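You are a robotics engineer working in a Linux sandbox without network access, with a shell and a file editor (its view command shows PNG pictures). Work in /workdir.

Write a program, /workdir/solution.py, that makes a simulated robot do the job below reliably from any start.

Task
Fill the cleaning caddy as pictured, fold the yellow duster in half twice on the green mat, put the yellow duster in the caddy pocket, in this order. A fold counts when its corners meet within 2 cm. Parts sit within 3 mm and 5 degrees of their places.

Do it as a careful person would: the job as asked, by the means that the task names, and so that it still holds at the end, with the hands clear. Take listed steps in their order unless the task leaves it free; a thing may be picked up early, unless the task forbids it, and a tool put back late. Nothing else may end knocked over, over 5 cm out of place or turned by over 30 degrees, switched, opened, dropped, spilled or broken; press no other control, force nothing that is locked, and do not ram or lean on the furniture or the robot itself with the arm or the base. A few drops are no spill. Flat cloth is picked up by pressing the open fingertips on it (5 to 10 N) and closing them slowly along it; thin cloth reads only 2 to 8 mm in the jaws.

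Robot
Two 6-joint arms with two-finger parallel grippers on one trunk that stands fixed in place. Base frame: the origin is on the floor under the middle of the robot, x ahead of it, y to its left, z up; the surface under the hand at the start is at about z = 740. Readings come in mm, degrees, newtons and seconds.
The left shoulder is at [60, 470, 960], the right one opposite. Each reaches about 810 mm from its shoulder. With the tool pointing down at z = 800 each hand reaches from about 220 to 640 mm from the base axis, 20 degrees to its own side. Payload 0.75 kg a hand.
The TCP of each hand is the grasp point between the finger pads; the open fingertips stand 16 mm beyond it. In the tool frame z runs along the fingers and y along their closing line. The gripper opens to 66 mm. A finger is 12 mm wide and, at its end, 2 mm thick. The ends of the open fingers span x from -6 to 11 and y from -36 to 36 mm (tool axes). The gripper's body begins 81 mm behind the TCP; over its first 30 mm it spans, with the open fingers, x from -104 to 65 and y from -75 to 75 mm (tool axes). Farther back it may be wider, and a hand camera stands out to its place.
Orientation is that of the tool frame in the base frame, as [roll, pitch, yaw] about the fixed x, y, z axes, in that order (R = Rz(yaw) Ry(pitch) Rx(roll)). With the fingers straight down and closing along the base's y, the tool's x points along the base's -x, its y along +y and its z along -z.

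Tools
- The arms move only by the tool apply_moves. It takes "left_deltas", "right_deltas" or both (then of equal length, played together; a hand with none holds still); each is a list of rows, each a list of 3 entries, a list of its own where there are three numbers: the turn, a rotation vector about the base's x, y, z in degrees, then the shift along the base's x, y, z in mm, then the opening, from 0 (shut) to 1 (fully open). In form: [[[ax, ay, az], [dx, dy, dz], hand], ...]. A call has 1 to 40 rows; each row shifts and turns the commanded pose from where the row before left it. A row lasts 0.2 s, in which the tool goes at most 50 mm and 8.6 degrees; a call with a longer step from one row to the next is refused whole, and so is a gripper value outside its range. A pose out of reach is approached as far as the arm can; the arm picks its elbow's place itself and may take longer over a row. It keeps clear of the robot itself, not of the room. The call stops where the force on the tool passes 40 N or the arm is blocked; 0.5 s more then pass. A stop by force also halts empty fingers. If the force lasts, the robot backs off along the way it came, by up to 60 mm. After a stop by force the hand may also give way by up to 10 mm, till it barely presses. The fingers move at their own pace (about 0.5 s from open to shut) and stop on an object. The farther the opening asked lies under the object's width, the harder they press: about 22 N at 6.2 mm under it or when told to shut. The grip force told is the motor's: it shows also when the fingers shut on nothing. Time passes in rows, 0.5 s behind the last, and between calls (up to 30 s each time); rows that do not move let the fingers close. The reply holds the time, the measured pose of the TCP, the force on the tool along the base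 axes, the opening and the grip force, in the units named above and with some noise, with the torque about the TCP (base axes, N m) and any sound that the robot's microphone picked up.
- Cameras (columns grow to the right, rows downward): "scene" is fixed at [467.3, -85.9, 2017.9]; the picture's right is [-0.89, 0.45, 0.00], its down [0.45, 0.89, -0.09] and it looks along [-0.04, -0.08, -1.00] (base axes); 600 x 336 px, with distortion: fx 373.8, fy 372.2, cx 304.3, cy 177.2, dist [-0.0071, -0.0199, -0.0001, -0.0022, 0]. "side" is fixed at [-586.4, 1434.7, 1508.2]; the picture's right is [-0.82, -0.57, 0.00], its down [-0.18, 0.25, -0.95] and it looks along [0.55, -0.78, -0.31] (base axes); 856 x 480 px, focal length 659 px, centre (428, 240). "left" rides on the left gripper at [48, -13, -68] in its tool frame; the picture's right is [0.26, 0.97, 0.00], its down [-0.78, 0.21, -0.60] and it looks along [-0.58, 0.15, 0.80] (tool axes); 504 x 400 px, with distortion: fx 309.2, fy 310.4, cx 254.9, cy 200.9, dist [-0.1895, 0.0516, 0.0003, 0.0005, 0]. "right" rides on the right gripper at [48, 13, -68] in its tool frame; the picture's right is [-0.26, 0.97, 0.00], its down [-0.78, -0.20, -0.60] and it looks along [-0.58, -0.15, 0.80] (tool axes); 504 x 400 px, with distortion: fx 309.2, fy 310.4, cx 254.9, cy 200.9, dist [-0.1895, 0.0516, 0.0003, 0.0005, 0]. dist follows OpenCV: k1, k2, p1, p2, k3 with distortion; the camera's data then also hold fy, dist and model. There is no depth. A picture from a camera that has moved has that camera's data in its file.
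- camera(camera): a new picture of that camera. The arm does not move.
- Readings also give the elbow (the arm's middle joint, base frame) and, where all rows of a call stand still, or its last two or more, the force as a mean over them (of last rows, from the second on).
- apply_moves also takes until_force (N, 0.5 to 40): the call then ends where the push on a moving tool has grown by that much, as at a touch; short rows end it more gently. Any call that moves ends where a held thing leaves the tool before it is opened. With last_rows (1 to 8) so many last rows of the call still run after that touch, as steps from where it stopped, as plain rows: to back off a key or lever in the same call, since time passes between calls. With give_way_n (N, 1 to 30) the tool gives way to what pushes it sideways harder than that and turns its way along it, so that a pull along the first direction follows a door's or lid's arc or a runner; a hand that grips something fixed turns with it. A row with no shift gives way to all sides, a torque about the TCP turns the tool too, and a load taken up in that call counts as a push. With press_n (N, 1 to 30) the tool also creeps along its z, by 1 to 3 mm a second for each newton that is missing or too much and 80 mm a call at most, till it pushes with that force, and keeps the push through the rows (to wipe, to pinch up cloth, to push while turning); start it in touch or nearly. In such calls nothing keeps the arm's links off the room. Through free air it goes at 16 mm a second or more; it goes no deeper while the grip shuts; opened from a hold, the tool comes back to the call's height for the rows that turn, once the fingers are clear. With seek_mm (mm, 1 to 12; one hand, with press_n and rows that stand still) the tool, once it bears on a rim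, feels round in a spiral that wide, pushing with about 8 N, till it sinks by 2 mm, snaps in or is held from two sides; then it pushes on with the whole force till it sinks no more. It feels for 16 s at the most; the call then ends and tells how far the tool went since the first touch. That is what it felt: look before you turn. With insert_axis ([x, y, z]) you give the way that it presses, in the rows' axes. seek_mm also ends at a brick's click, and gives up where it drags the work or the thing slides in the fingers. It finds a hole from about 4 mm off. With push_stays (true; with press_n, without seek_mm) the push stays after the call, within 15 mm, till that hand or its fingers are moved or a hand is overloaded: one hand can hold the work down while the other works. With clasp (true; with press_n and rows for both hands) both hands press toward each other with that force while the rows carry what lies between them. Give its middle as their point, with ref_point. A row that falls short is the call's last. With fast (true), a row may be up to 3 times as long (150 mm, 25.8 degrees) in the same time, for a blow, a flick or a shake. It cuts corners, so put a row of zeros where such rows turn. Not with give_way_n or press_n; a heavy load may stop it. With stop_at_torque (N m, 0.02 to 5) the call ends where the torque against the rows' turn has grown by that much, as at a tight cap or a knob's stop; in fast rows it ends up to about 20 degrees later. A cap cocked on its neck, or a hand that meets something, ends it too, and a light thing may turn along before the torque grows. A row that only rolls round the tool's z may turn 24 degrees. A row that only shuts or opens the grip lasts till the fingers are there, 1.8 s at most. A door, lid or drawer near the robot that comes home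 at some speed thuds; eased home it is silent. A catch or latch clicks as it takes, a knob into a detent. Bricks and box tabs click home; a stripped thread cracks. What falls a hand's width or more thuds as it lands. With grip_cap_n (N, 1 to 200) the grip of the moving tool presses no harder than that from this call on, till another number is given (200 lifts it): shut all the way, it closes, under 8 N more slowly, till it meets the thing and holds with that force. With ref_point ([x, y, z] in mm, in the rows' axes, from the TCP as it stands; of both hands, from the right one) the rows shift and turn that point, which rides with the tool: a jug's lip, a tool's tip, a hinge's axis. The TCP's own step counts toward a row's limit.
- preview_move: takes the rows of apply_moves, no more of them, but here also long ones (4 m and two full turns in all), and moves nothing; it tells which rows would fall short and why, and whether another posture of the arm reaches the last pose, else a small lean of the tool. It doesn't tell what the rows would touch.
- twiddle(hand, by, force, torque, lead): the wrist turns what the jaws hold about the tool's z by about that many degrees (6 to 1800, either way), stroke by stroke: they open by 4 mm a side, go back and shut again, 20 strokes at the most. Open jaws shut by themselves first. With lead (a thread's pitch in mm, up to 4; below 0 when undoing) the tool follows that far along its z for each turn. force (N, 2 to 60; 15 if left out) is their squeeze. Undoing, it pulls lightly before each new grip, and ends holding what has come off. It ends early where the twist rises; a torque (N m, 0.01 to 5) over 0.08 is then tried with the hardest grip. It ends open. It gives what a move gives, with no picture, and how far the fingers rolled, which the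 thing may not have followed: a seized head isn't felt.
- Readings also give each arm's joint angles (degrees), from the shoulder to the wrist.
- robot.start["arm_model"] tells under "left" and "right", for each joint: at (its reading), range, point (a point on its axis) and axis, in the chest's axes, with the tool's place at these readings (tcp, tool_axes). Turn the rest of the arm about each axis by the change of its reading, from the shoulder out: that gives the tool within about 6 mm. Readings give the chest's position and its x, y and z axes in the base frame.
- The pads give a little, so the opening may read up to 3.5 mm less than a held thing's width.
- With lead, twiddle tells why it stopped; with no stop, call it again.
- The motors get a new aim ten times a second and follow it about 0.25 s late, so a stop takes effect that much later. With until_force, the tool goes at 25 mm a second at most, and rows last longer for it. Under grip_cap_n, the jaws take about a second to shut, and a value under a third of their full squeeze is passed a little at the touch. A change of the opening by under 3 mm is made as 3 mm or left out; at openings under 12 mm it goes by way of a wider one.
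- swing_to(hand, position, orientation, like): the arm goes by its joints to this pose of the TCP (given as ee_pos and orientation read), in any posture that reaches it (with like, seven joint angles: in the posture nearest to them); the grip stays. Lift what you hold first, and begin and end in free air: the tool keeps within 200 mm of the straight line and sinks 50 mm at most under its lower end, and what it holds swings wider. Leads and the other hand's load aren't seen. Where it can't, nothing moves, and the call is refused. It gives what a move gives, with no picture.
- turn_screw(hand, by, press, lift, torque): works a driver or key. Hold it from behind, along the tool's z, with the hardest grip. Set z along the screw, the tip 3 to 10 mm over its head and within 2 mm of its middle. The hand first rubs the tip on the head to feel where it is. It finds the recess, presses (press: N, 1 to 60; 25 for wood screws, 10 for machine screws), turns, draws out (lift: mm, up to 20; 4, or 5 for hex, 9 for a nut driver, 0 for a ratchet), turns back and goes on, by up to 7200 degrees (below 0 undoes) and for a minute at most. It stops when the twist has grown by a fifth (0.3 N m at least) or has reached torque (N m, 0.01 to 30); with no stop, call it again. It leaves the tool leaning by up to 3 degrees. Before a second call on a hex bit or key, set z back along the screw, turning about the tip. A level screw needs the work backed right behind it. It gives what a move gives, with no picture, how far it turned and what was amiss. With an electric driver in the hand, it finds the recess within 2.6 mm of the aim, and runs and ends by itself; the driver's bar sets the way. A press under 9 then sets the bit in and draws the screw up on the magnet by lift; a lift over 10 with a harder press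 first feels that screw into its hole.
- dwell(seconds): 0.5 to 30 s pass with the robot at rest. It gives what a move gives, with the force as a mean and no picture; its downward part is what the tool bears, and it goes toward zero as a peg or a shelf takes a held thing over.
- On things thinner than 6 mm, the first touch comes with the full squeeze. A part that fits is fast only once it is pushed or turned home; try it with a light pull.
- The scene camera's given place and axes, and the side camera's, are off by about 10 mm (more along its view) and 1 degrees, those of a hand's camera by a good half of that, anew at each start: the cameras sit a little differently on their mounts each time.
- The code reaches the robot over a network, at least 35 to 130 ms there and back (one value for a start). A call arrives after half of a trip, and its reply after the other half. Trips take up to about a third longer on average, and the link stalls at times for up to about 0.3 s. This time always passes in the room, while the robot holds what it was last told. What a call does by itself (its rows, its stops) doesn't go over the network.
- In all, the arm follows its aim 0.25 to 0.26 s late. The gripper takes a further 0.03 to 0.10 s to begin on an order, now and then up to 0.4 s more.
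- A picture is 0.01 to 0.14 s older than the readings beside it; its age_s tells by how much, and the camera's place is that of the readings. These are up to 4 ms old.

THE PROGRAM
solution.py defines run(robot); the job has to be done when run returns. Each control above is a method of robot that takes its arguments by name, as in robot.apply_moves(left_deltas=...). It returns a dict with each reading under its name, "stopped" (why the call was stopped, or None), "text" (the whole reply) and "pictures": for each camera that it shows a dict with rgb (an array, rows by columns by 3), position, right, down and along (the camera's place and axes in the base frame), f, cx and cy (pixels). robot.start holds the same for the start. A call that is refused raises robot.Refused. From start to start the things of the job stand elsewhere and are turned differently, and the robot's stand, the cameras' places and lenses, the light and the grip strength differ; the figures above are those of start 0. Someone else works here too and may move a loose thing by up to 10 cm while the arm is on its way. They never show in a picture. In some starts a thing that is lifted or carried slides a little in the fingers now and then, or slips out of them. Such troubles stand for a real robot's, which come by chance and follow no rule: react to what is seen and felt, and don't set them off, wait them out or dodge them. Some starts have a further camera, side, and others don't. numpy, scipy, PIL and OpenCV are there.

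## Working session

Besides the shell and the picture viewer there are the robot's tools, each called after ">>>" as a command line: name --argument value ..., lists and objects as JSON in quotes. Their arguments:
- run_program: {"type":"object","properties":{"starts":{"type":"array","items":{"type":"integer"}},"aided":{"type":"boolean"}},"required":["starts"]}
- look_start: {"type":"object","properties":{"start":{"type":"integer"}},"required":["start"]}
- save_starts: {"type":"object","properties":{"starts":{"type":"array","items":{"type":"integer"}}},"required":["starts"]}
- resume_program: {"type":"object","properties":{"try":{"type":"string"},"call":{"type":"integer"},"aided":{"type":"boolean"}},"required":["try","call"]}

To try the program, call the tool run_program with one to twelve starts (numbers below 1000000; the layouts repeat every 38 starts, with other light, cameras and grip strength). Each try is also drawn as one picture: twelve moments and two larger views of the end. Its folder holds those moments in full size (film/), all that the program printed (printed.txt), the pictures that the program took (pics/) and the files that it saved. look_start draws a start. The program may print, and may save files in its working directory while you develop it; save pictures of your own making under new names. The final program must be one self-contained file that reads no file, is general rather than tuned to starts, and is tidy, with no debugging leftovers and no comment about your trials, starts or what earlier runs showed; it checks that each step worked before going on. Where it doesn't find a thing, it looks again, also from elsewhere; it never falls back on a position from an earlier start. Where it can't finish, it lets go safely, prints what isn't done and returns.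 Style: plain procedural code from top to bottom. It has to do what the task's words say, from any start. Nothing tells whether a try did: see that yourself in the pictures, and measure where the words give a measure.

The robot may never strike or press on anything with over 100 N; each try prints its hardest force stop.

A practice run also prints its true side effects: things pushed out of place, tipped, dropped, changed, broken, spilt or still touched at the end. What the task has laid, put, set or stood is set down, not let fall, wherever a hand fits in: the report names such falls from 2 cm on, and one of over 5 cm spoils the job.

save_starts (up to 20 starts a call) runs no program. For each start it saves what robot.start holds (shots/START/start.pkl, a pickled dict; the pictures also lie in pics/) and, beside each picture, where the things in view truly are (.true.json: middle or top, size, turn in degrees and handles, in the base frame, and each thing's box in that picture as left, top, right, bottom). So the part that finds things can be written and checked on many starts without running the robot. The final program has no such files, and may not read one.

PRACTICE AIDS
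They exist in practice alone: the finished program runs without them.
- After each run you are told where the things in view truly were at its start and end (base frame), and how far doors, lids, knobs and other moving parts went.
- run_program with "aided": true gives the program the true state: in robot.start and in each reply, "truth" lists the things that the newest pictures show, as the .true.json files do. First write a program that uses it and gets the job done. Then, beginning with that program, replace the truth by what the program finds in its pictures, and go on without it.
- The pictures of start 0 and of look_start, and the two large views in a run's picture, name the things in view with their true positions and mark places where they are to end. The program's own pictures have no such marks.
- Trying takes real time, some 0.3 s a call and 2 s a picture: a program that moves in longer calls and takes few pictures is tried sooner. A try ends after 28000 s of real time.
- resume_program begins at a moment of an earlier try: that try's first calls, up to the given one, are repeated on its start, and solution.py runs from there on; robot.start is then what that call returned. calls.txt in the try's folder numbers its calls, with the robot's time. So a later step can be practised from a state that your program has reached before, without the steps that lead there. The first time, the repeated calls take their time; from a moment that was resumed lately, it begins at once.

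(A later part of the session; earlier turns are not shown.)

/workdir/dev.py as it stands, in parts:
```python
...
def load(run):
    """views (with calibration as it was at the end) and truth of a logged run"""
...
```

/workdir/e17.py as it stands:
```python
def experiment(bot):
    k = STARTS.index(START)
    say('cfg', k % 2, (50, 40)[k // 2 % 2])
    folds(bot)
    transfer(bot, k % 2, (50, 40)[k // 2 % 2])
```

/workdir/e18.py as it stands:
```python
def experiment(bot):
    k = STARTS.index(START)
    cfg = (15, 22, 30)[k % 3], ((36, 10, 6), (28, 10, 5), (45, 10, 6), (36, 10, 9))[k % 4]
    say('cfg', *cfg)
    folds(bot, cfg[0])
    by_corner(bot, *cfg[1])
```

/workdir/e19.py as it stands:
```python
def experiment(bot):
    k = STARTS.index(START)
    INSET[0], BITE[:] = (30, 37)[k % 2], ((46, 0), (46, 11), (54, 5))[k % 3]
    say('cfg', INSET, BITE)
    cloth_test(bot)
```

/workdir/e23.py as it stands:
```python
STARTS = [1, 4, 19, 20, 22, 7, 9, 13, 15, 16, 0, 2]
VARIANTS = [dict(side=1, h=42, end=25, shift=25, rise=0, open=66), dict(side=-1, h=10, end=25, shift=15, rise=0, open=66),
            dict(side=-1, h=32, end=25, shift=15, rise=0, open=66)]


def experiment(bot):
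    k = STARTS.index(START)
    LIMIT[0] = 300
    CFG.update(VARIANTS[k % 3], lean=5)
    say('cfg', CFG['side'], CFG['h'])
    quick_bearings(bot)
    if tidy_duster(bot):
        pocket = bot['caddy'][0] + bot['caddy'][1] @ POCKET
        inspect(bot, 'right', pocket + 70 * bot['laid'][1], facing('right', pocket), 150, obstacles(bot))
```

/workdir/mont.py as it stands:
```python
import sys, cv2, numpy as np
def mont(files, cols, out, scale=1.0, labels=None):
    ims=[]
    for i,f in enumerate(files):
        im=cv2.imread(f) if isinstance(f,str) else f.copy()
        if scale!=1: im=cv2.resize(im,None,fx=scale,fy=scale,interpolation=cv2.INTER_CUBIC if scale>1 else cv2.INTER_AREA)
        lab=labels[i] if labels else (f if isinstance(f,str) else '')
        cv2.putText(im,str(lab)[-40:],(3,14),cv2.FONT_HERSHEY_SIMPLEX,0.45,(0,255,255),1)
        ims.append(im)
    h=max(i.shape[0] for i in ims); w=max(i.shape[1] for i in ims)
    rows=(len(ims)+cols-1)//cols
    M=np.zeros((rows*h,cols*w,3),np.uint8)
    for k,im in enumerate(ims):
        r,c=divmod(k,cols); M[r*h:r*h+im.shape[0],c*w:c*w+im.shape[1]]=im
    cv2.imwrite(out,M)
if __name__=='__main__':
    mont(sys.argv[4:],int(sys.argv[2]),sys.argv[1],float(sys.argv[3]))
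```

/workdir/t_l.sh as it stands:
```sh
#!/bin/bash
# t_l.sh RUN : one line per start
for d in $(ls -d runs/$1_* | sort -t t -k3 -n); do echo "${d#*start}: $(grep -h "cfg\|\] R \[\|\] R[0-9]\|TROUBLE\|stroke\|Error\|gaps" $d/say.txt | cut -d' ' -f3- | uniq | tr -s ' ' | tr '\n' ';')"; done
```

>>> run_program --starts '[0,1,7,19,22,16,9,8,20,39,4,2]' --aided true

```text
start 0: the program ran to its end; ended at 192 s after 54 calls; force stops 0; side effects: none; picture: runs/042_start0/film.png
truly, at the start (base frame, mm): cleaning caddy middle [496.0, -529.0, 753.0], turned -92.0 degrees; contact spray can middle [306.0, 272.0, 792.0], turned -56.0 degrees; key polish bottle middle [548.0, 134.0, 788.0], turned 142.0 degrees; swab tube middle [579.0, 216.0, 782.0], turned -48.0 degrees; key brush middle [475.0, 73.0, 786.0], turned -59.0 degrees; head cleaner bottle middle [617.0, 140.0, 775.0], turned -5.0 degrees; fader grease pot middle [309.0, 60.0, 763.0], turned -157.0 degrees; dust blower middle [489.0, 254.0, 794.0], turned -165.0 degrees; cleaning cassette box middle [459.0, 160.0, 773.0], turned -109.0 degrees; screen wipes pack middle [415.0, 66.0, 770.0], turned -98.0 degrees; yellow duster middle [414.0, -217.0, 743.0], its own corners [[252.0, -90.0, 743.0], [285.0, -369.0, 744.0], [567.0, -340.0, 743.0], [534.0, -61.0, 743.0]], 100% lying open; green mat top [410.0, -185.0, 742.0], turned -90.0 degrees; caddy pocket top [423.0, -527.0, 746.0], turned -92.0 degrees; modular synth middle [440.0, 705.0, 772.0], turned -90.0 degrees; yellow patch plug middle [337.0, 534.0, 745.0], turned -176.0 degrees; yellow patch plug middle [293.0, 534.0, 745.0], turned -177.0 degrees
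truly, at the end (base frame, mm): cleaning caddy middle [496.0, -529.0, 753.0], turned -92.0 degrees; contact spray can middle [306.0, 272.0, 792.0], turned -56.0 degrees; key polish bottle middle [548.0, 134.0, 788.0], turned 142.0 degrees; swab tube middle [579.0, 216.0, 782.0], turned -48.0 degrees; key brush middle [475.0, 73.0, 786.0], turned -59.0 degrees; head cleaner bottle middle [617.0, 140.0, 775.0], turned -5.0 degrees; fader grease pot middle [309.0, 60.0, 763.0], turned -157.0 degrees; dust blower middle [489.0, 254.0, 794.0], turned -165.0 degrees; cleaning cassette box middle [459.0, 160.0, 773.0], turned -109.0 degrees; screen wipes pack middle [415.0, 71.0, 770.0], turned -95.0 degrees; yellow duster middle [430.0, -527.0, 751.0], its own corners [[369.0, -456.0, 747.0], [370.0, -459.0, 757.0], [360.0, -460.0, 750.0], [363.0, -474.0, 748.0]], 28% lying open; green mat top [410.0, -185.0, 742.0], turned -90.0 degrees; caddy pocket top [423.0, -527.0, 746.0], turned -92.0 degrees; yellow patch plug middle [293.0, 534.0, 745.0], turned -177.0 degrees; yellow patch plug middle [337.0, 534.0, 745.0], turned -176.0 degrees; modular synth middle [440.0, 705.0, 772.0], turned -90.0 degrees

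start 1: the program ran to its end; ended at 197 s after 59 calls; force stops 0; side effects: none; picture: runs/042_start1/film.png
truly, at the start (base frame, mm): cleaning caddy middle [454.0, -427.0, 753.0], turned 91.0 degrees; contact spray can middle [535.0, 214.0, 792.0], turned -46.0 degrees; key polish bottle middle [466.0, 107.0, 788.0], turned 100.0 degrees; swab tube middle [693.0, 181.0, 782.0], turned 66.0 degrees; key brush middle [515.0, 309.0, 786.0], turned 68.0 degrees; head cleaner bottle middle [622.0, 248.0, 775.0], turned 74.0 degrees; fader grease pot middle [319.0, 132.0, 763.0], turned -145.0 degrees; dust blower middle [622.0, 160.0, 794.0], turned 43.0 degrees; cleaning cassette box middle [337.0, 254.0, 773.0], turned -65.0 degrees; screen wipes pack middle [390.0, 117.0, 770.0], turned 102.0 degrees; yellow duster middle [461.0, -136.0, 743.0], its own corners [[304.0, -2.0, 743.0], [326.0, -282.0, 744.0], [609.0, -265.0, 743.0], [587.0, 15.0, 743.0]], 100% lying open; green mat top [460.0, -135.0, 742.0], turned -90.0 degrees; caddy pocket top [527.0, -427.0, 746.0], turned 91.0 degrees; yellow patch plug middle [387.0, 584.0, 745.0], turned -176.0 degrees; yellow patch plug middle [343.0, 584.0, 745.0], turned -177.0 degrees; modular synth middle [490.0, 755.0, 772.0], turned -90.0 degrees
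truly, at the end (base frame, mm): cleaning caddy middle [454.0, -427.0, 753.0], turned 91.0 degrees; contact spray can middle [535.0, 214.0, 792.0], turned -46.0 degrees; key polish bottle middle [466.0, 107.0, 788.0], turned 100.0 degrees; swab tube middle [693.0, 181.0, 782.0], turned 66.0 degrees; key brush middle [515.0, 309.0, 786.0], turned 68.0 degrees; head cleaner bottle middle [622.0, 248.0, 775.0], turned 74.0 degrees; fader grease pot middle [319.0, 132.0, 763.0], turned -145.0 degrees; dust blower middle [622.0, 160.0, 794.0], turned 43.0 degrees; cleaning cassette box middle [337.0, 254.0, 773.0], turned -65.0 degrees; screen wipes pack middle [390.0, 117.0, 770.0], turned 102.0 degrees; yellow duster middle [535.0, -423.0, 751.0], its own corners [[472.0, -356.0, 747.0], [472.0, -366.0, 752.0], [459.0, -364.0, 748.0], [466.0, -377.0, 748.0]], 28% lying open; green mat top [460.0, -135.0, 742.0], turned -90.0 degrees; caddy pocket top [527.0, -427.0, 746.0], turned 91.0 degrees; yellow patch plug middle [343.0, 584.0, 745.0], turned -177.0 degrees; yellow patch plug middle [387.0, 584.0, 745.0], turned -176.0 degrees; yellow patch lead middle [365.0, 487.0, 742.0]

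start 7: the program ran to its end; ended at 191 s after 58 calls; force stops 0; side effects: none; picture: runs/042_start7/film.png
truly, at the start (base frame, mm): cleaning caddy middle [473.0, -357.0, 753.0], turned -84.0 degrees; contact spray can middle [543.0, 362.0, 792.0], turned 81.0 degrees; key polish bottle middle [475.0, 301.0, 788.0], turned -53.0 degrees; swab tube middle [368.0, 369.0, 782.0], turned -47.0 degrees; key brush middle [684.0, 293.0, 786.0], turned 179.0 degrees; head cleaner bottle middle [593.0, 316.0, 775.0], turned 91.0 degrees; fader grease pot middle [294.0, 228.0, 763.0], turned -141.0 degrees; dust blower middle [317.0, 438.0, 794.0], turned -31.0 degrees; cleaning cassette box middle [452.0, 413.0, 773.0], turned -81.0 degrees; screen wipes pack middle [392.0, 285.0, 770.0], turned 8.0 degrees; yellow duster middle [481.0, 5.0, 743.0], its own corners [[325.0, 140.0, 743.0], [345.0, -140.0, 744.0], [628.0, -125.0, 743.0], [608.0, 155.0, 743.0]], 100% lying open; green mat top [460.0, 15.0, 742.0], turned -90.0 degrees; caddy pocket top [400.0, -365.0, 746.0], turned -84.0 degrees
truly, at the end (base frame, mm): cleaning caddy middle [473.0, -357.0, 753.0], turned -84.0 degrees; contact spray can middle [543.0, 362.0, 792.0], turned 81.0 degrees; key polish bottle middle [475.0, 301.0, 788.0], turned -53.0 degrees; swab tube middle [368.0, 369.0, 782.0], turned -47.0 degrees; key brush middle [684.0, 293.0, 786.0], turned 179.0 degrees; head cleaner bottle middle [593.0, 316.0, 775.0], turned 91.0 degrees; fader grease pot middle [294.0, 228.0, 763.0], turned -141.0 degrees; dust blower middle [317.0, 438.0, 794.0], turned -31.0 degrees; cleaning cassette box middle [452.0, 413.0, 773.0], turned -81.0 degrees; screen wipes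 pack middle [392.0, 285.0, 770.0], turned 8.0 degrees; yellow duster middle [408.0, -378.0, 751.0], its own corners [[341.0, -317.0, 747.0], [351.0, -314.0, 751.0], [336.0, -311.0, 747.0], [336.0, -333.0, 749.0]], 28% lying open; green mat top [460.0, 15.0, 742.0], turned -90.0 degrees; caddy pocket top [400.0, -365.0, 746.0], turned -84.0 degrees; yellow patch lead middle [365.0, 637.0, 742.0]; yellow patch plug middle [343.0, 734.0, 745.0], turned -177.0 degrees; yellow patch plug middle [387.0, 734.0, 745.0], turned -176.0 degrees

start 19: the program ran to its end; ended at 198 s after 53 calls; force stops 0; side effects: none; picture: runs/042_start19/film.png
truly, at the start (base frame, mm): cleaning caddy middle [528.0, -528.0, 753.0], turned -82.0 degrees; contact spray can middle [281.0, 149.0, 792.0], turned 72.0 degrees; key polish bottle middle [514.0, 255.0, 788.0], turned 165.0 degrees; swab tube middle [446.0, 125.0, 782.0], turned 69.0 degrees; key brush middle [517.0, 108.0, 786.0], turned 135.0 degrees; head cleaner bottle middle [569.0, 129.0, 775.0], turned 9.0 degrees; fader grease pot middle [626.0, 246.0, 763.0], turned -4.0 degrees; dust blower middle [378.0, 120.0, 794.0], turned -99.0 degrees; cleaning cassette box middle [456.0, 211.0, 773.0], turned -86.0 degrees; screen wipes pack middle [404.0, 190.0, 770.0], turned -125.0 degrees; yellow duster middle [454.0, -145.0, 743.0], its own corners [[304.0, -3.0, 743.0], [311.0, -284.0, 744.0], [595.0, -282.0, 743.0], [588.0, -1.0, 743.0]], 100% lying open; green mat top [460.0, -135.0, 742.0], turned -90.0 degrees; caddy pocket top [455.0, -538.0, 746.0], turned -82.0 degrees; yellow patch plug middle [387.0, 584.0, 745.0], turned -176.0 degrees; yellow patch plug middle [343.0, 584.0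, 745.0], turned -177.0 degrees; modular synth middle [490.0, 755.0, 772.0], turned -90.0 degrees
truly, at the end (base frame, mm): cleaning caddy middle [528.0, -528.0, 753.0], turned -82.0 degrees; contact spray can middle [281.0, 149.0, 792.0], turned 72.0 degrees; key polish bottle middle [514.0, 255.0, 788.0], turned 165.0 degrees; swab tube middle [446.0, 125.0, 782.0], turned 69.0 degrees; key brush middle [517.0, 108.0, 786.0], turned 135.0 degrees; head cleaner bottle middle [569.0, 129.0, 775.0], turned 9.0 degrees; fader grease pot middle [626.0, 246.0, 763.0], turned -4.0 degrees; dust blower middle [378.0, 120.0, 794.0], turned -99.0 degrees; cleaning cassette box middle [456.0, 211.0, 773.0], turned -86.0 degrees; screen wipes pack middle [404.0, 190.0, 770.0], turned -125.0 degrees; yellow duster middle [464.0, -534.0, 750.0], its own corners [[395.0, -475.0, 747.0], [396.0, -478.0, 750.0], [385.0, -478.0, 747.0], [391.0, -499.0, 748.0]], 28% lying open; green mat top [460.0, -135.0, 742.0], turned -90.0 degrees; caddy pocket top [455.0, -538.0, 746.0], turned -82.0 degrees; yellow patch plug middle [343.0, 584.0, 745.0], turned -177.0 degrees; yellow patch plug middle [387.0, 584.0, 745.0], turned -176.0 degrees; yellow patch lead middle [365.0, 487.0, 742.0]

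start 22: the program ran to its end; ended at 198 s after 53 calls; force stops 0; side effects: none; picture: runs/042_start22/film.png
truly, at the start (base frame, mm): cleaning caddy middle [495.0, -355.0, 753.0], turned -76.0 degrees; contact spray can middle [596.0, 337.0, 792.0], turned 48.0 degrees; key polish bottle middle [492.0, 408.0, 788.0], turned -14.0 degrees; swab tube middle [599.0, 433.0, 782.0], turned 35.0 degrees; key brush middle [703.0, 279.0, 786.0], turned 42.0 degrees; head cleaner bottle middle [428.0, 326.0, 775.0], turned -176.0 degrees; fader grease pot middle [308.0, 259.0, 763.0], turned -23.0 degrees; dust blower middle [685.0, 468.0, 794.0], turned 156.0 degrees; cleaning cassette box middle [297.0, 394.0, 773.0], turned -74.0 degrees; screen wipes pack middle [517.0, 243.0, 770.0], turned -168.0 degrees; yellow duster middle [448.0, 44.0, 743.0], its own corners [[297.0, 185.0, 743.0], [307.0, -96.0, 744.0], [590.0, -92.0, 743.0], [581.0, 189.0, 743.0]], 100% lying open; green mat top [460.0, 15.0, 742.0], turned -90.0 degrees; caddy pocket top [423.0, -374.0, 746.0], turned -76.0 degrees; yellow patch plug middle [343.0, 734.0, 745.0], turned -177.0 degrees; yellow patch plug middle [387.0, 734.0, 745.0], turned -176.0 degrees; yellow patch lead middle [365.0, 637.0, 742.0]
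truly, at the end (base frame, mm): cleaning caddy middle [495.0, -355.0, 753.0], turned -76.0 degrees; contact spray can middle [596.0, 337.0, 792.0], turned 48.0 degrees; key polish bottle middle [492.0, 408.0, 788.0], turned -14.0 degrees; swab tube middle [599.0, 433.0, 782.0], turned 35.0 degrees; key brush middle [703.0, 279.0, 786.0], turned 42.0 degrees; head cleaner bottle middle [428.0, 326.0, 775.0], turned -176.0 degrees; fader grease pot middle [308.0, 259.0, 763.0], turned -23.0 degrees; dust blower middle [685.0, 468.0, 794.0], turned 156.0 degrees; cleaning cassette box middle [297.0, 394.0, 773.0], turned -74.0 degrees; screen wipes pack middle [517.0, 243.0, 770.0], turned -168.0 degrees; yellow duster middle [434.0, -365.0, 750.0], its own corners [[361.0, -315.0, 747.0], [355.0, -315.0, 752.0], [349.0, -320.0, 751.0], [367.0, -335.0, 747.0]], 29% lying open; green mat top [460.0, 15.0, 742.0], turned -90.0 degrees; caddy pocket top [423.0, -374.0, 746.0], turned -76.0 degrees; yellow patch lead middle [365.0, 637.0, 742.0]; yellow patch plug middle [343.0, 734.0, 745.0], turned -177.0 degrees; yellow patch plug middle [387.0, 734.0, 745.0], turned -176.0 degrees

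start 16: the program ran to its end; ended at 169 s after 50 calls; force stops 0; side effects: none; picture: runs/042_start16/film.png
truly, at the start (base frame, mm): cleaning caddy middle [643.0, -500.0, 753.0], turned 93.0 degrees; contact spray can middle [596.0, 102.0, 792.0], turned -62.0 degrees; key polish bottle middle [652.0, 298.0, 788.0], turned 128.0 degrees; swab tube middle [688.0, 204.0, 782.0], turned -22.0 degrees; key brush middle [485.0, 140.0, 786.0], turned -177.0 degrees; head cleaner bottle middle [680.0, 138.0, 775.0], turned 133.0 degrees; fader grease pot middle [395.0, 326.0, 763.0], turned 31.0 degrees; dust blower middle [574.0, 210.0, 794.0], turned -172.0 degrees; cleaning cassette box middle [422.0, 219.0, 773.0], turned -88.0 degrees; screen wipes pack middle [417.0, 117.0, 770.0], turned 65.0 degrees; yellow duster middle [511.0, -136.0, 743.0], its own corners [[354.0, -2.0, 743.0], [376.0, -282.0, 744.0], [659.0, -265.0, 743.0], [637.0, 15.0, 743.0]], 100% lying open; green mat top [510.0, -135.0, 742.0], turned -90.0 degrees; caddy pocket top [716.0, -496.0, 746.0], turned 93.0 degrees; yellow patch plug middle [393.0, 584.0, 745.0], turned -177.0 degrees; yellow patch plug middle [437.0, 584.0, 745.0], turned -176.0 degrees; modular synth middle [540.0, 755.0, 772.0], turned -90.0 degrees
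truly, at the end (base frame, mm): cleaning caddy middle [643.0, -500.0, 753.0], turned 93.0 degrees; contact spray can middle [596.0, 102.0, 792.0], turned -62.0 degrees; key polish bottle middle [652.0, 298.0, 788.0], turned 128.0 degrees; swab tube middle [688.0, 204.0, 782.0], turned -22.0 degrees; key brush middle [485.0, 140.0, 786.0], turned -177.0 degrees; head cleaner bottle middle [680.0, 138.0, 775.0], turned 133.0 degrees; fader grease pot middle [395.0, 326.0, 763.0], turned 31.0 degrees; dust blower middle [574.0, 210.0, 794.0], turned -172.0 degrees; cleaning cassette box middle [422.0, 219.0, 773.0], turned -88.0 degrees; screen wipes pack middle [417.0, 117.0, 770.0], turned 65.0 degrees; yellow duster middle [432.0, -132.0, 747.0], its own corners [[361.0, -84.0, 743.0], [359.0, -93.0, 756.0], [355.0, -93.0, 751.0], [367.0, -103.0, 744.0]], 28% lying open; green mat top [510.0, -135.0, 742.0], turned -90.0 degrees; caddy pocket top [716.0, -496.0, 746.0], turned 93.0 degrees; yellow patch plug middle [393.0, 584.0, 745.0], turned -177.0 degrees; yellow patch plug middle [437.0, 584.0, 745.0], turned -176.0 degrees; yellow patch lead middle [415.0, 487.0, 742.0]
the duster's lowest layer was not caught; trying again

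start 9: the program ran to its end; ended at 198 s after 55 calls; force stops 0; side effects: none; picture: runs/042_start9/film.png
truly, at the start (base frame, mm): cleaning caddy middle [548.0, -442.0, 753.0], turned 100.0 degrees; contact spray can middle [321.0, 179.0, 792.0], turned 97.0 degrees; key polish bottle middle [556.0, 334.0, 788.0], turned 69.0 degrees; swab tube middle [721.0, 346.0, 782.0], turned -73.0 degrees; key brush middle [720.0, 283.0, 786.0], turned -155.0 degrees; head cleaner bottle middle [601.0, 258.0, 775.0], turned 149.0 degrees; fader grease pot middle [306.0, 303.0, 763.0], turned 7.0 degrees; dust blower middle [519.0, 171.0, 794.0], turned -111.0 degrees; cleaning cassette box middle [453.0, 266.0, 773.0], turned -44.0 degrees; screen wipes pack middle [298.0, 122.0, 771.0], turned -138.0 degrees; yellow duster middle [438.0, -76.0, 743.0], its own corners [[281.0, 58.0, 743.0], [303.0, -223.0, 744.0], [587.0, -204.0, 743.0], [564.0, 76.0, 743.0]], 100% lying open; green mat top [460.0, -85.0, 742.0], turned -90.0 degrees; caddy pocket top [621.0, -429.0, 746.0], turned 100.0 degrees; yellow patch plug middle [343.0, 634.0, 745.0], turned -177.0 degrees; yellow patch plug middle [387.0, 634.0, 745.0], turned -176.0 degrees; modular synth middle [490.0, 805.0, 772.0], turned -90.0 degrees
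truly, at the end (base frame, mm): cleaning caddy middle [548.0, -442.0, 753.0], turned 100.0 degrees; contact spray can middle [321.0, 179.0, 792.0], turned 97.0 degrees; key polish bottle middle [556.0, 334.0, 788.0], turned 69.0 degrees; swab tube middle [721.0, 346.0, 782.0], turned -73.0 degrees; key brush middle [720.0, 283.0, 786.0], turned -155.0 degrees; head cleaner bottle middle [601.0, 258.0, 775.0], turned 149.0 degrees; fader grease pot middle [306.0, 303.0, 763.0], turned 7.0 degrees; dust blower middle [519.0, 171.0, 794.0], turned -111.0 degrees; cleaning cassette box middle [453.0, 266.0, 773.0], turned -44.0 degrees; screen wipes pack middle [298.0, 122.0, 771.0], turned -138.0 degrees; yellow duster middle [604.0, -413.0, 750.0], its own corners [[535.0, -358.0, 747.0], [526.0, -361.0, 750.0], [523.0, -365.0, 750.0], [529.0, -376.0, 747.0]], 29% lying open; green mat top [460.0, -85.0, 742.0], turned -90.0 degrees; caddy pocket top [621.0, -429.0, 746.0], turned 100.0 degrees; yellow patch plug middle [343.0, 634.0, 745.0], turned -177.0 degrees; yellow patch plug middle [387.0, 634.0, 745.0], turned -176.0 degrees; yellow patch lead middle [365.0, 537.0, 742.0]

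start 8: the program ran to its end; ended at 201 s after 52 calls; force stops 0; side effects: none; picture: runs/042_start8/film.png
truly, at the start (base frame, mm): cleaning caddy middle [471.0, -354.0, 753.0], turned -93.0 degrees; contact spray can middle [411.0, 274.0, 792.0], turned -85.0 degrees; key polish bottle middle [676.0, 283.0, 788.0], turned -27.0 degrees; swab tube middle [443.0, 385.0, 782.0], turned 121.0 degrees; key brush middle [607.0, 301.0, 786.0], turned -102.0 degrees; head cleaner bottle middle [668.0, 382.0, 775.0], turned -65.0 degrees; fader grease pot middle [291.0, 241.0, 763.0], turned -171.0 degrees; dust blower middle [542.0, 297.0, 794.0], turned 157.0 degrees; cleaning cassette box middle [327.0, 380.0, 773.0], turned -53.0 degrees; screen wipes pack middle [591.0, 217.0, 771.0], turned 42.0 degrees; yellow duster middle [474.0, -22.0, 743.0], its own corners [[317.0, 111.0, 743.0], [340.0, -169.0, 744.0], [623.0, -150.0, 743.0], [600.0, 130.0, 743.0]], 100% lying open; green mat top [460.0, 15.0, 742.0], turned -90.0 degrees; caddy pocket top [398.0, -350.0, 746.0], turned -93.0 degrees; yellow patch plug middle [343.0, 734.0, 745.0], turned -177.0 degrees; yellow patch plug middle [387.0, 734.0, 745.0], turned -176.0 degrees; yellow patch lead middle [365.0, 637.0, 742.0]
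truly, at the end (base frame, mm): cleaning caddy middle [471.0, -354.0, 753.0], turned -93.0 degrees; contact spray can middle [411.0, 274.0, 792.0], turned -85.0 degrees; key polish bottle middle [676.0, 283.0, 788.0], turned -27.0 degrees; swab tube middle [443.0, 385.0, 782.0], turned 121.0 degrees; key brush middle [607.0, 301.0, 786.0], turned -102.0 degrees; head cleaner bottle middle [668.0, 382.0, 775.0], turned -65.0 degrees; fader grease pot middle [291.0, 241.0, 763.0], turned -171.0 degrees; dust blower middle [542.0, 297.0, 794.0], turned 157.0 degrees; cleaning cassette box middle [327.0, 380.0, 773.0], turned -53.0 degrees; screen wipes pack middle [591.0, 217.0, 771.0], turned 42.0 degrees; yellow duster middle [403.0, -349.0, 751.0], its own corners [[350.0, -276.0, 747.0], [335.0, -285.0, 753.0], [331.0, -287.0, 751.0], [338.0, -295.0, 747.0]], 27% lying open; green mat top [460.0, 15.0, 742.0], turned -90.0 degrees; caddy pocket top [398.0, -350.0, 746.0], turned -93.0 degrees; yellow patch lead middle [365.0, 637.0, 742.0]; yellow patch plug middle [343.0, 734.0, 745.0], turned -177.0 degrees; yellow patch plug middle [387.0, 734.0, 745.0], turned -176.0 degrees

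start 20: the program ran to its end; ended at 194 s after 50 calls; force stops 0; side effects: none; picture: runs/042_start20/film.png
truly, at the start (base frame, mm): cleaning caddy middle [512.0, -436.0, 753.0], turned -85.0 degrees; contact spray can middle [564.0, 238.0, 792.0], turned 75.0 degrees; key polish bottle middle [525.0, 363.0, 788.0], turned 2.0 degrees; swab tube middle [696.0, 285.0, 782.0], turned 120.0 degrees; key brush middle [466.0, 152.0, 786.0], turned -76.0 degrees; head cleaner bottle middle [393.0, 396.0, 775.0], turned 44.0 degrees; fader grease pot middle [308.0, 193.0, 763.0], turned 118.0 degrees; dust blower middle [383.0, 169.0, 794.0], turned 176.0 degrees; cleaning cassette box middle [487.0, 240.0, 773.0], turned -116.0 degrees; screen wipes pack middle [308.0, 269.0, 770.0], turned 86.0 degrees; yellow duster middle [450.0, -109.0, 743.0], its own corners [[293.0, 25.0, 743.0], [315.0, -255.0, 744.0], [598.0, -238.0, 743.0], [576.0, 42.0, 743.0]], 100% lying open; green mat top [460.0, -85.0, 742.0], turned -90.0 degrees; caddy pocket top [439.0, -443.0, 746.0], turned -85.0 degrees; orange patch lead middle [455.0, 462.0, 742.0]; purple patch lead middle [545.0, 462.0, 742.0]; caddy leaflet middle [741.0, -66.0, 873.0], turned -89.0 degrees
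truly, at the end (base frame, mm): cleaning caddy middle [512.0, -436.0, 753.0], turned -85.0 degrees; contact spray can middle [564.0, 238.0, 792.0], turned 75.0 degrees; key polish bottle middle [525.0, 363.0, 788.0], turned 2.0 degrees; swab tube middle [696.0, 285.0, 782.0], turned 120.0 degrees; key brush middle [466.0, 152.0, 786.0], turned -76.0 degrees; head cleaner bottle middle [393.0, 396.0, 775.0], turned 44.0 degrees; fader grease pot middle [308.0, 193.0, 763.0], turned 118.0 degrees; dust blower middle [383.0, 169.0, 794.0], turned 176.0 degrees; cleaning cassette box middle [487.0, 240.0, 773.0], turned -116.0 degrees; screen wipes pack middle [308.0, 269.0, 770.0], turned 86.0 degrees; yellow duster middle [449.0, -438.0, 752.0], its own corners [[374.0, -388.0, 748.0], [378.0, -392.0, 755.0], [363.0, -394.0, 757.0], [380.0, -406.0, 747.0]], 27% lying open; green mat top [460.0, -85.0, 742.0], turned -90.0 degrees; caddy pocket top [439.0, -443.0, 746.0], turned -85.0 degrees; yellow patch plug middle [343.0, 634.0, 745.0], turned -177.0 degrees; yellow patch plug middle [387.0, 634.0, 745.0], turned -176.0 degrees; yellow patch lead middle [365.0, 537.0, 742.0]

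start 39: the program ran to its end; ended at 196 s after 52 calls; force stops 0; side effects: none; picture: runs/042_start39/film.png
truly, at the start (base frame, mm): cleaning caddy middle [454.0, -427.0, 753.0], turned 91.0 degrees; contact spray can middle [535.0, 214.0, 792.0], turned -46.0 degrees; key polish bottle middle [466.0, 107.0, 788.0], turned 100.0 degrees; swab tube middle [693.0, 181.0, 782.0], turned 66.0 degrees; key brush middle [515.0, 309.0, 786.0], turned 68.0 degrees; head cleaner bottle middle [622.0, 248.0, 775.0], turned 74.0 degrees; fader grease pot middle [319.0, 132.0, 763.0], turned -145.0 degrees; dust blower middle [622.0, 160.0, 794.0], turned 43.0 degrees; cleaning cassette box middle [337.0, 254.0, 773.0], turned -65.0 degrees; screen wipes pack middle [390.0, 117.0, 770.0], turned 102.0 degrees; yellow duster middle [461.0, -136.0, 743.0], its own corners [[304.0, -2.0, 743.0], [326.0, -282.0, 744.0], [609.0, -265.0, 743.0], [587.0, 15.0, 743.0]], 100% lying open; green mat top [460.0, -135.0, 742.0], turned -90.0 degrees; caddy pocket top [527.0, -427.0, 746.0], turned 91.0 degrees; yellow patch plug middle [387.0, 584.0, 745.0], turned -176.0 degrees; yellow patch plug middle [343.0, 584.0, 745.0], turned -177.0 degrees; modular synth middle [490.0, 755.0, 772.0], turned -90.0 degrees
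truly, at the end (base frame, mm): cleaning caddy middle [454.0, -427.0, 753.0], turned 91.0 degrees; contact spray can middle [535.0, 214.0, 792.0], turned -46.0 degrees; key polish bottle middle [466.0, 107.0, 788.0], turned 100.0 degrees; swab tube middle [693.0, 181.0, 782.0], turned 66.0 degrees; key brush middle [515.0, 309.0, 786.0], turned 68.0 degrees; head cleaner bottle middle [622.0, 248.0, 775.0], turned 74.0 degrees; fader grease pot middle [319.0, 132.0, 763.0], turned -145.0 degrees; dust blower middle [622.0, 160.0, 794.0], turned 43.0 degrees; cleaning cassette box middle [337.0, 254.0, 773.0], turned -65.0 degrees; screen wipes pack middle [390.0, 117.0, 770.0], turned 102.0 degrees; yellow duster middle [536.0, -419.0, 751.0], its own corners [[475.0, -349.0, 749.0], [463.0, -366.0, 757.0], [454.0, -365.0, 752.0], [477.0, -380.0, 747.0]], 29% lying open; green mat top [460.0, -135.0, 742.0], turned -90.0 degrees; caddy pocket top [527.0, -427.0, 746.0], turned 91.0 degrees; yellow patch plug middle [343.0, 584.0, 745.0], turned -177.0 degrees; yellow patch plug middle [387.0, 584.0, 745.0], turned -176.0 degrees; yellow patch lead middle [365.0, 487.0, 742.0]

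start 4: the program ran to its end; ended at 197 s after 55 calls; force stops 0; side effects: none; picture: runs/042_start4/film.png
truly, at the start (base frame, mm): cleaning caddy middle [506.0, -346.0, 753.0], turned -80.0 degrees; contact spray can middle [547.0, 263.0, 792.0], turned 139.0 degrees; key polish bottle middle [698.0, 427.0, 788.0], turned -55.0 degrees; swab tube middle [631.0, 353.0, 782.0], turned -105.0 degrees; key brush middle [330.0, 244.0, 786.0], turned 56.0 degrees; head cleaner bottle middle [282.0, 333.0, 775.0], turned -39.0 degrees; fader grease pot middle [353.0, 305.0, 763.0], turned 107.0 degrees; dust blower middle [612.0, 463.0, 794.0], turned -40.0 degrees; cleaning cassette box middle [405.0, 398.0, 773.0], turned -111.0 degrees; screen wipes pack middle [467.0, 275.0, 770.0], turned 78.0 degrees; yellow duster middle [481.0, 18.0, 743.0], its own corners [[319.0, 145.0, 743.0], [352.0, -134.0, 744.0], [635.0, -105.0, 743.0], [601.0, 174.0, 743.0]], 100% lying open; green mat top [460.0, 15.0, 742.0], turned -90.0 degrees; caddy pocket top [434.0, -359.0, 746.0], turned -80.0 degrees
truly, at the end (base frame, mm): cleaning caddy middle [506.0, -346.0, 753.0], turned -80.0 degrees; contact spray can middle [547.0, 263.0, 792.0], turned 139.0 degrees; key polish bottle middle [698.0, 427.0, 788.0], turned -55.0 degrees; swab tube middle [631.0, 353.0, 782.0], turned -105.0 degrees; key brush middle [330.0, 244.0, 786.0], turned 56.0 degrees; head cleaner bottle middle [282.0, 333.0, 775.0], turned -39.0 degrees; fader grease pot middle [353.0, 305.0, 763.0], turned 107.0 degrees; dust blower middle [612.0, 463.0, 794.0], turned -40.0 degrees; cleaning cassette box middle [405.0, 398.0, 773.0], turned -111.0 degrees; screen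 wipes pack middle [467.0, 275.0, 770.0], turned 78.0 degrees; yellow duster middle [442.0, -355.0, 750.0], its own corners [[374.0, -297.0, 747.0], [374.0, -300.0, 753.0], [361.0, -303.0, 750.0], [378.0, -319.0, 747.0]], 28% lying open; green mat top [460.0, 15.0, 742.0], turned -90.0 degrees; caddy pocket top [434.0, -359.0, 746.0], turned -80.0 degrees; yellow patch lead middle [365.0, 637.0, 742.0]; yellow patch plug middle [343.0, 734.0, 745.0], turned -177.0 degrees; yellow patch plug middle [387.0, 734.0, 745.0], turned -176.0 degrees

start 2: the program ran to its end; ended at 191 s after 53 calls; force stops 0; side effects: none; picture: runs/042_start2/film.png
truly, at the start (base frame, mm): cleaning caddy middle [476.0, -413.0, 753.0], turned 97.0 degrees; contact spray can middle [777.0, 230.0, 792.0], turned 134.0 degrees; key polish bottle middle [531.0, 404.0, 788.0], turned -45.0 degrees; swab tube middle [747.0, 389.0, 782.0], turned 0.0 degrees; key brush middle [536.0, 268.0, 786.0], turned 174.0 degrees; head cleaner bottle middle [593.0, 230.0, 775.0], turned -6.0 degrees; fader grease pot middle [611.0, 324.0, 763.0], turned 71.0 degrees; dust blower middle [357.0, 399.0, 794.0], turned 70.0 degrees; cleaning cassette box middle [460.0, 236.0, 773.0], turned -110.0 degrees; screen wipes pack middle [439.0, 324.0, 770.0], turned 158.0 degrees; yellow duster middle [511.0, -36.0, 743.0], its own corners [[354.0, 98.0, 743.0], [376.0, -182.0, 744.0], [659.0, -165.0, 743.0], [637.0, 115.0, 743.0]], 100% lying open; green mat top [510.0, -35.0, 742.0], turned -90.0 degrees; caddy pocket top [548.0, -403.0, 746.0], turned 97.0 degrees; yellow patch plug middle [393.0, 684.0, 745.0], turned -177.0 degrees; yellow patch plug middle [437.0, 684.0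, 745.0], turned -176.0 degrees; yellow patch lead middle [415.0, 587.0, 742.0]
truly, at the end (base frame, mm): cleaning caddy middle [476.0, -413.0, 753.0], turned 97.0 degrees; contact spray can middle [777.0, 230.0, 792.0], turned 134.0 degrees; key polish bottle middle [531.0, 404.0, 788.0], turned -45.0 degrees; swab tube middle [747.0, 389.0, 782.0], turned 0.0 degrees; key brush middle [536.0, 268.0, 786.0], turned 174.0 degrees; head cleaner bottle middle [593.0, 230.0, 775.0], turned -6.0 degrees; fader grease pot middle [611.0, 324.0, 763.0], turned 71.0 degrees; dust blower middle [357.0, 399.0, 794.0], turned 70.0 degrees; cleaning cassette box middle [460.0, 236.0, 773.0], turned -110.0 degrees; screen wipes pack middle [439.0, 324.0, 770.0], turned 158.0 degrees; yellow duster middle [560.0, -398.0, 750.0], its own corners [[494.0, -340.0, 747.0], [490.0, -343.0, 752.0], [477.0, -345.0, 750.0], [497.0, -365.0, 747.0]], 28% lying open; green mat top [510.0, -35.0, 742.0], turned -90.0 degrees; caddy pocket top [548.0, -403.0, 746.0], turned 97.0 degrees; yellow patch plug middle [393.0, 684.0, 745.0], turned -177.0 degrees; yellow patch lead middle [415.0, 587.0, 742.0]; yellow patch plug middle [437.0, 684.0, 745.0], turned -176.0 degrees
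```

```bash
cd /workdir; ./t_l.sh 042
```

```text
0: cfg 10 3 5;gaps 2.3 2.3;R1 [10 -2] [ 0 -1];stroke [ 5.1 -5.1 -3.6] [-5.5 4.1 4.6];R1 [11 -3] [ 1 -1];gaps 3.8 1.9;R [ 0 -5 4] [-6 8 7] z749 max 15;gaps 5.3;R3 [ 3 -6 6] [-1 16 8] z757 max 19;R [ 3 -6 6] [-1 16 8] z757 max 19;
1: cfg 10 5 8;gaps 3.4 2.8;R1 [17 -2] [ 0 -1];stroke [ 5.2 -3. -3.2] [-6.8 7.9 3.6];R1 [16 -2] [0 0];gaps 3.9 2.5;R [-1 -6 6] [-8 8 4] z749 max 17;gaps 3.6;R3 [ 8 -1 13] [-8 12 7] z752 max 22;R [ 6 -3 11] [-8 12 7] z752 max 22;
2: cfg 0 3 11;gaps 2.0 2.2;R1 [ 8 -2] [-1 -2];gaps 4.6 1.8;R [-4 -6 6] [-10 7 3] z749 max 17;gaps 4.4;R3 [ 2 -11 9] [-7 12 6] z762 max 25;R [ -2 -18 9] [-5 14 9] z752 max 28;
4: cfg 14 3 8;gaps 2.2 2.2;R1 [ 9 -4] [ 2 -3];stroke [ 9.8 -3.3 -3.5] [-4.5 4.1 5.1];R1 [ 8 -3] [ 3 -3];gaps 3.4 3.1;R [-3 -4 3] [-8 2 3] z749 max 13;gaps 4.6;R3 [ 5 -10 11] [-4 11 8] z757 max 23;R [ 2 -14 9] [-2 13 10] z753 max 24;
7: cfg 14 3 11;gaps 2.2 2.2;R1 [ 7 -4] [ 3 -3];stroke [ 9.2 -4.2 -3.8] [-1.9 -0.8 6.5];R1 [ 9 -4] [ 3 -3];gaps 6.8 2.0;R [ -5 -10 6] [ 1 16 3] z748 max 21;gaps 4.8;R3 [ 6 -1 13] [ 9 24 8] z751 max 24;R [ 6 -1 13] [ 9 24 8] z751 max 24;
8: cfg 0 3 8;gaps 3.6 3.6;R1 [ 8 -4] [ 1 -4];gaps 3.1 1.8;R [ 2 -1 5] [-11 0 4] z749 max 15;gaps 4.7;R3 [ -1 -11 3] [-18 2 4] z763 max 27;R [-4 -9 1] [-17 5 4] z753 max 22;
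9: cfg 14 3 5;gaps 2.6 3.2;R1 [ 7 -5] [-1 -3];stroke [ 8.4 -5.6 -3.7] [-2.1 0.7 4.8];R1 [ 7 -4] [-1 -4];gaps 3.8 4.5;R [ 1 -1 6] [-8 3 3] z749 max 13;gaps 5.1;R3 [-1 -7 4] [-8 11 5] z755 max 19;R [ -6 -11 0] [-7 11 5] z750 max 19;
16: cfg 10 5 11;gaps 2.2 2.2;R1 [ 8 -1] [-1 -2];stroke [ 6.1 -4.8 -2.8] [-6.2 4.1 4. ];R1 [ 8 -2] [-2 -2];gaps 2.8 2.0;R [-4 -7 4] [-9 4 2] z749 max 14;gaps 3.4;TROUBLE the duster's lowest layer was not caught;R [ 3 -12 4] [-9 5 2] z756 max 20;
19: cfg 0 3 5;gaps 2.2 2.2;R1 [16 0] [3 0];gaps 3.2 8.6;R [ 0 -7 5] [-13 8 2] z749 max 22;gaps 3.5;R3 [ 5 -6 11] [-3 19 5] z751 max 24;R [ 3 -8 9] [-2 20 6] z750 max 24;
20: cfg 10 3 11;gaps 4.7 2.3;R1 [ 8 -3] [ 2 -3];stroke [ 7.1 -4.1 -3.6] [-1.6 0.2 3.1];R1 [ 9 -4] [ 3 -3];gaps 6.1 2.0;R [-1 -1 5] [-5 7 8] z749 max 14;gaps 3.8;R3 [ 7 -7 12] [-3 10 8] z759 max 22;R [ 5 -9 12] [-1 11 9] z757 max 23;
22: cfg 10 3 8;gaps 3.5 2.2;R1 [ 8 -5] [ 4 -5];stroke [ 7.2 -3.7 -2.6] [-2.5 2. 5. ];R1 [ 9 -6] [ 6 -4];gaps 4.5 1.9;R [-1 -2 5] [-4 8 6] z749 max 11;gaps 4.6;R3 [ -2 -13 4] [-3 10 7] z758 max 20;R [ -5 -20 3] [-3 11 7] z752 max 24;
39: cfg 10 5 5;gaps 2.2 2.2;R1 [ 9 -3] [ 1 -2];stroke [ 6.4 -5.4 -3.5] [-7.5 6.7 5.9];R1 [ 9 -3] [ 1 -2];gaps 3.3 1.9;R [-1 -4 5] [-17 5 2] z748 max 22;gaps 4.4;R3 [ 4 -11 8] [-22 0 5] z765 max 31;R [ 1 -20 8] [-21 2 5] z757 max 31;
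```

```bash
cd /workdir; ls -t e*.py | head -30 | tr '\n' ' '; for r in 029 030 031 032 033; do d=$(ls -d runs/${r}_* | head -1); echo "=== $r"; sed -n '/^VARIANTS/,/^def /p' $d/solution.py | cut -c1-230 | head -14; done; grep -n "^def " e21.py e22.py e23.py e19.py e18.py e17.py 2>/dev/null
```

```text
e24.py e25.py e23.py e22.py e21.py e20.py e19.py e18.py e17.py e16.py e15.py e14.py e13.py e12.py e11.py e10.py e9.py e8.py e7.py ed.py e6.py e5.py e4.py e2.py e3.py e1.py errfit.py === 029
VARIANTS = {
    'base': dict(),
    'high': dict(pro=((196, 142), (176, 120), (112, 104), (52, 60), (12, 28), (0, 26))),
    'low': dict(pro=((196, 142), (176, 120), (122, 104), (82, 60), (42, 6), (0, 5))),
    'fast': dict(pace=25),
    'spread': dict(spread=4),
    'slack': dict(spread=-4),
    'lean45': dict(lean=45),
    'slow': dict(pace=3),
}


def experiment(bot):
=== 030
VARIANTS = [
    ('base', {}), ('crab-', dict(crab=-.4)), ('crab+', dict(crab=.4)), ('rev', dict(rev=1)), ('base', {}),
    ('turn-', dict(turn=-20)), ('turn+', dict(turn=20)), ('rev', dict(rev=1)), ('rhigh', dict(dz=(0, 12))), ('lhigh', dict(dz=(12, 0))),
    ('rlean', dict(lean=(15, 45))), ('llean', dict(lean=(45, 15))), ('rev', dict(rev=1)), ('base', {}), ('crab-', dict(crab=-.4)), ('low', dict(dz=(-6, -6))),
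]


def experiment(bot):
=== 031
VARIANTS = [
    ('base', {}), ('crab-', dict(crab=-.4)), ('crab+', dict(crab=.4)), ('rev', dict(rev=1)), ('base', {}),
    ('turn-', dict(turn=-20)), ('turn+', dict(turn=20)), ('rev', dict(rev=1)), ('rhigh', dict(dz=(0, 12))), ('lhigh', dict(dz=(12, 0))),
    ('rlean', dict(lean=(15, 45))), ('llean', dict(lean=(45, 15))), ('rev', dict(rev=1)), ('base', {}), ('crab-', dict(crab=-.4)), ('low', dict(dz=(-6, -6))),
]


def experiment(bot):
=== 032
=== 033
e21.py:5:def pat(bot, inset):
e21.py:21:def experiment(bot):
e22.py:5:def plan_closed(bot, held, outward, gap, pocket, headings, V):
e22.py:27:def by_closed(bot, duster, real, V):
e22.py:49:def experiment(bot):
e23.py:6:def experiment(bot):
e19.py:1:def experiment(bot):
e18.py:1:def experiment(bot):
e17.py:1:def experiment(bot):
```

```bash
cd /workdir; cat e22.py; grep -n "def \|inset\|edge" e16.py e15.py e14.py | cut -c1-200 | head -50
```

```text
STARTS = [1, 4, 19, 20, 22, 7, 9, 13, 15, 16, 0, 2]
VARIANTS = [dict(bite=46, out=10, start=-118), dict(bite=46, out=10, start=-150), dict(bite=58, out=8, start=-150), dict(bite=36, out=10, start=-150)]


def plan_closed(bot, held, outward, gap, pocket, headings, V):
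    across, best = heading(outward), (np.inf, None)
    L = 196 - V['bite']
    lifted = held - outward * 90 + (L + 25) * UP
    lifting = [(held + outward * gap / 2, across, 5, 0), (held - outward * 25 + 70 * UP, across, 0, 30), (lifted, across, 0, 30)]
    end = 110 - V['bite']
    for askew in (0, -12, 12):
        for towards in headings:
            towards = towards + askew
            swing, along = wrap(towards - across), rot_z(towards)[:, 0]
            s = V['start']
            laying = [(pocket + along * ahead + up * UP, across + swing, lean, 35) for ahead, up, lean in
                      ((s - 2, L + 50, 0), (s, L + 5, 0), (s + 22, L - 18, 10), (end - .75 * L, .75 * L, 15), (end - .35 * L, .43 * L, 20), (end - 12, 16, 25), (end, 12, 25))]
            carrying = [(over_parts(bot, lifted + (laying[0][0] - lifted) * share), across + swing * share, 0, 35)
                        for share in (.2, .4, .6, .8)]
            cost, plan = plan_stations(bot, {'right': lifting + carrying + laying}, gap)
            best = min(best, (cost + abs(swing) / 90, plan), key=lambda option: option[0])
        if best[1]:
            return best[1]
    raise Trouble('the pocket is out of reach')


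def by_closed(bot, duster, real, V):
    outward = -unit(duster['left'] - duster['away'])
    reach = duster['outline'] @ outward
    apex = duster['outline'][reach > reach.max() - 12].mean(0)
    held, gap = at_height(apex + outward * (reach.max() - apex @ outward - V['bite']), MAT_TOP + 3), V['bite'] + V['out']
    if real:
        target, headings = bot['caddy'][0] + bot['caddy'][1] @ POCKET, heading(bot['caddy'][1][:, 0]) + np.array([45, 135, 225, 315])
    else:
        target, headings = at_height(duster['corners'].mean(0), MAT_TOP) - 12 * outward, [-25]
    plan = plan_closed(bot, held, outward, gap, target, headings, V)
    say('plan3', plan['right'][-1, 3:].round())
    pinch(bot, plan, gap, np.r_[-outward * gap / 2, 0, 0, 0, 0])
    lead(bot, plan, slice(8), 10)
    T = true_corners(bot)
    say('hang', ((T[[0, 3, 2, 1]] - tip_of(bot, 'right')) @ rot_z(plan['right'][7, 3])).round().astype(int).tolist())
    look(bot, 'right')
    lead(bot, plan, slice(7, None), 7)
    release(bot, ['right'], rot_z(plan['right'][-1, 3])[:, 0])
    inspect(bot, 'right', target, facing('right', target), 230, obstacles(bot))
    say('at', ((true_corners(bot).mean(0) - target) @ rot_z(plan['right'][-1, 3])).round())


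def experiment(bot):
    k = STARTS.index(START)
    LIMIT[0] = 600
    V = VARIANTS[k % 4]
    say('cfg', *V.values())
    quick_bearings(bot)
    TAG[0] = 'yellow duster 1'
    fold_once(bot, see_duster(bot))
    TAG[0] = 'yellow duster 2'
    fold_again(bot, see_duster(bot))
    TAG[0] = 'yellow duster 3'
    for real in (0, 0, 1):
        duster = see_duster(bot)
        say('R', corner_report(bot))
        by_closed(bot, duster, real, V)
    say('R', corner_report(bot))
e16.py:8:def experiment(bot):
e15.py:1:def plan2(bot, points, across, leans):
e15.py:12:def experiment(bot):
e15.py:14:    bias1, bias2, inset = (0, 3, 6)[k % 3], (0, 4)[k % 2], (0, 4, 8)[k // 2 % 3]
e15.py:15:    say('cfg', bias1, bias2, inset)
e15.py:18:    near = edge_point(bot, (C[0] + C[1]) / 2 + bias2 * v, u, 5)
e15.py:19:    points = {'left': near, 'right': edge_point(bot, near + 130 * u, -u, inset)}
e15.py:22:    points['right'] = edge_point(bot, near + 130 * u, -u, inset)
e14.py:9:def plan2(bot, points, across, order):
e14.py:20:def experiment(bot):
e14.py:23:    points = {'left': edge_point(bot, (C[0] + C[1]) / 2, u, 5), 'right': edge_point(bot, (C[2] + C[3]) / 2, -u, 7)}
```

```bash
cd /workdir; python3 - <<'EOF'
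from dev import *
for s in (0,1,4,7,22):
    L=pickle.load(open(f'runs/042_start{s}/log.pkl','rb')); out=[]
    for e in L:
        if e['tag'].endswith('duster 1'):
            for t in e['reply'].get('truth',[]):
                if t['name']=='yellow duster': out.append(np.array(t['own_corners'])[[0,3],:2].astype(int).ravel().tolist())
    print(s,out[-8:])
EOF
```

```text
0 [[315, 28, 325, 25], [314, 28, 324, 25], [314, 28, 324, 25], [314, 28, 324, 25], [322, 28, 335, 24], [322, 28, 333, 24], [322, 28, 333, 24], [322, 28, 333, 24]]
1 [[317, 47, 334, 44], [317, 47, 334, 44], [316, 47, 333, 44], [317, 47, 333, 44], [322, 47, 338, 44], [322, 48, 338, 44], [322, 48, 338, 44], [322, 48, 338, 44]]
4 [[314, 127, 322, 123], [313, 127, 322, 122], [313, 127, 322, 122], [313, 127, 322, 122], [325, 127, 333, 123], [326, 127, 334, 123], [326, 127, 334, 123], [326, 127, 334, 123]]
7 [[315, 124, 322, 119], [315, 124, 322, 119], [315, 124, 322, 119], [315, 124, 322, 119], [326, 124, 333, 119], [326, 124, 334, 119], [326, 124, 334, 119], [326, 124, 334, 119]]
22 [[315, 124, 323, 118], [315, 124, 323, 118], [315, 124, 323, 118], [315, 124, 323, 118], [324, 124, 331, 117], [323, 124, 331, 117], [323, 124, 331, 117], [323, 124, 331, 117]]
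```

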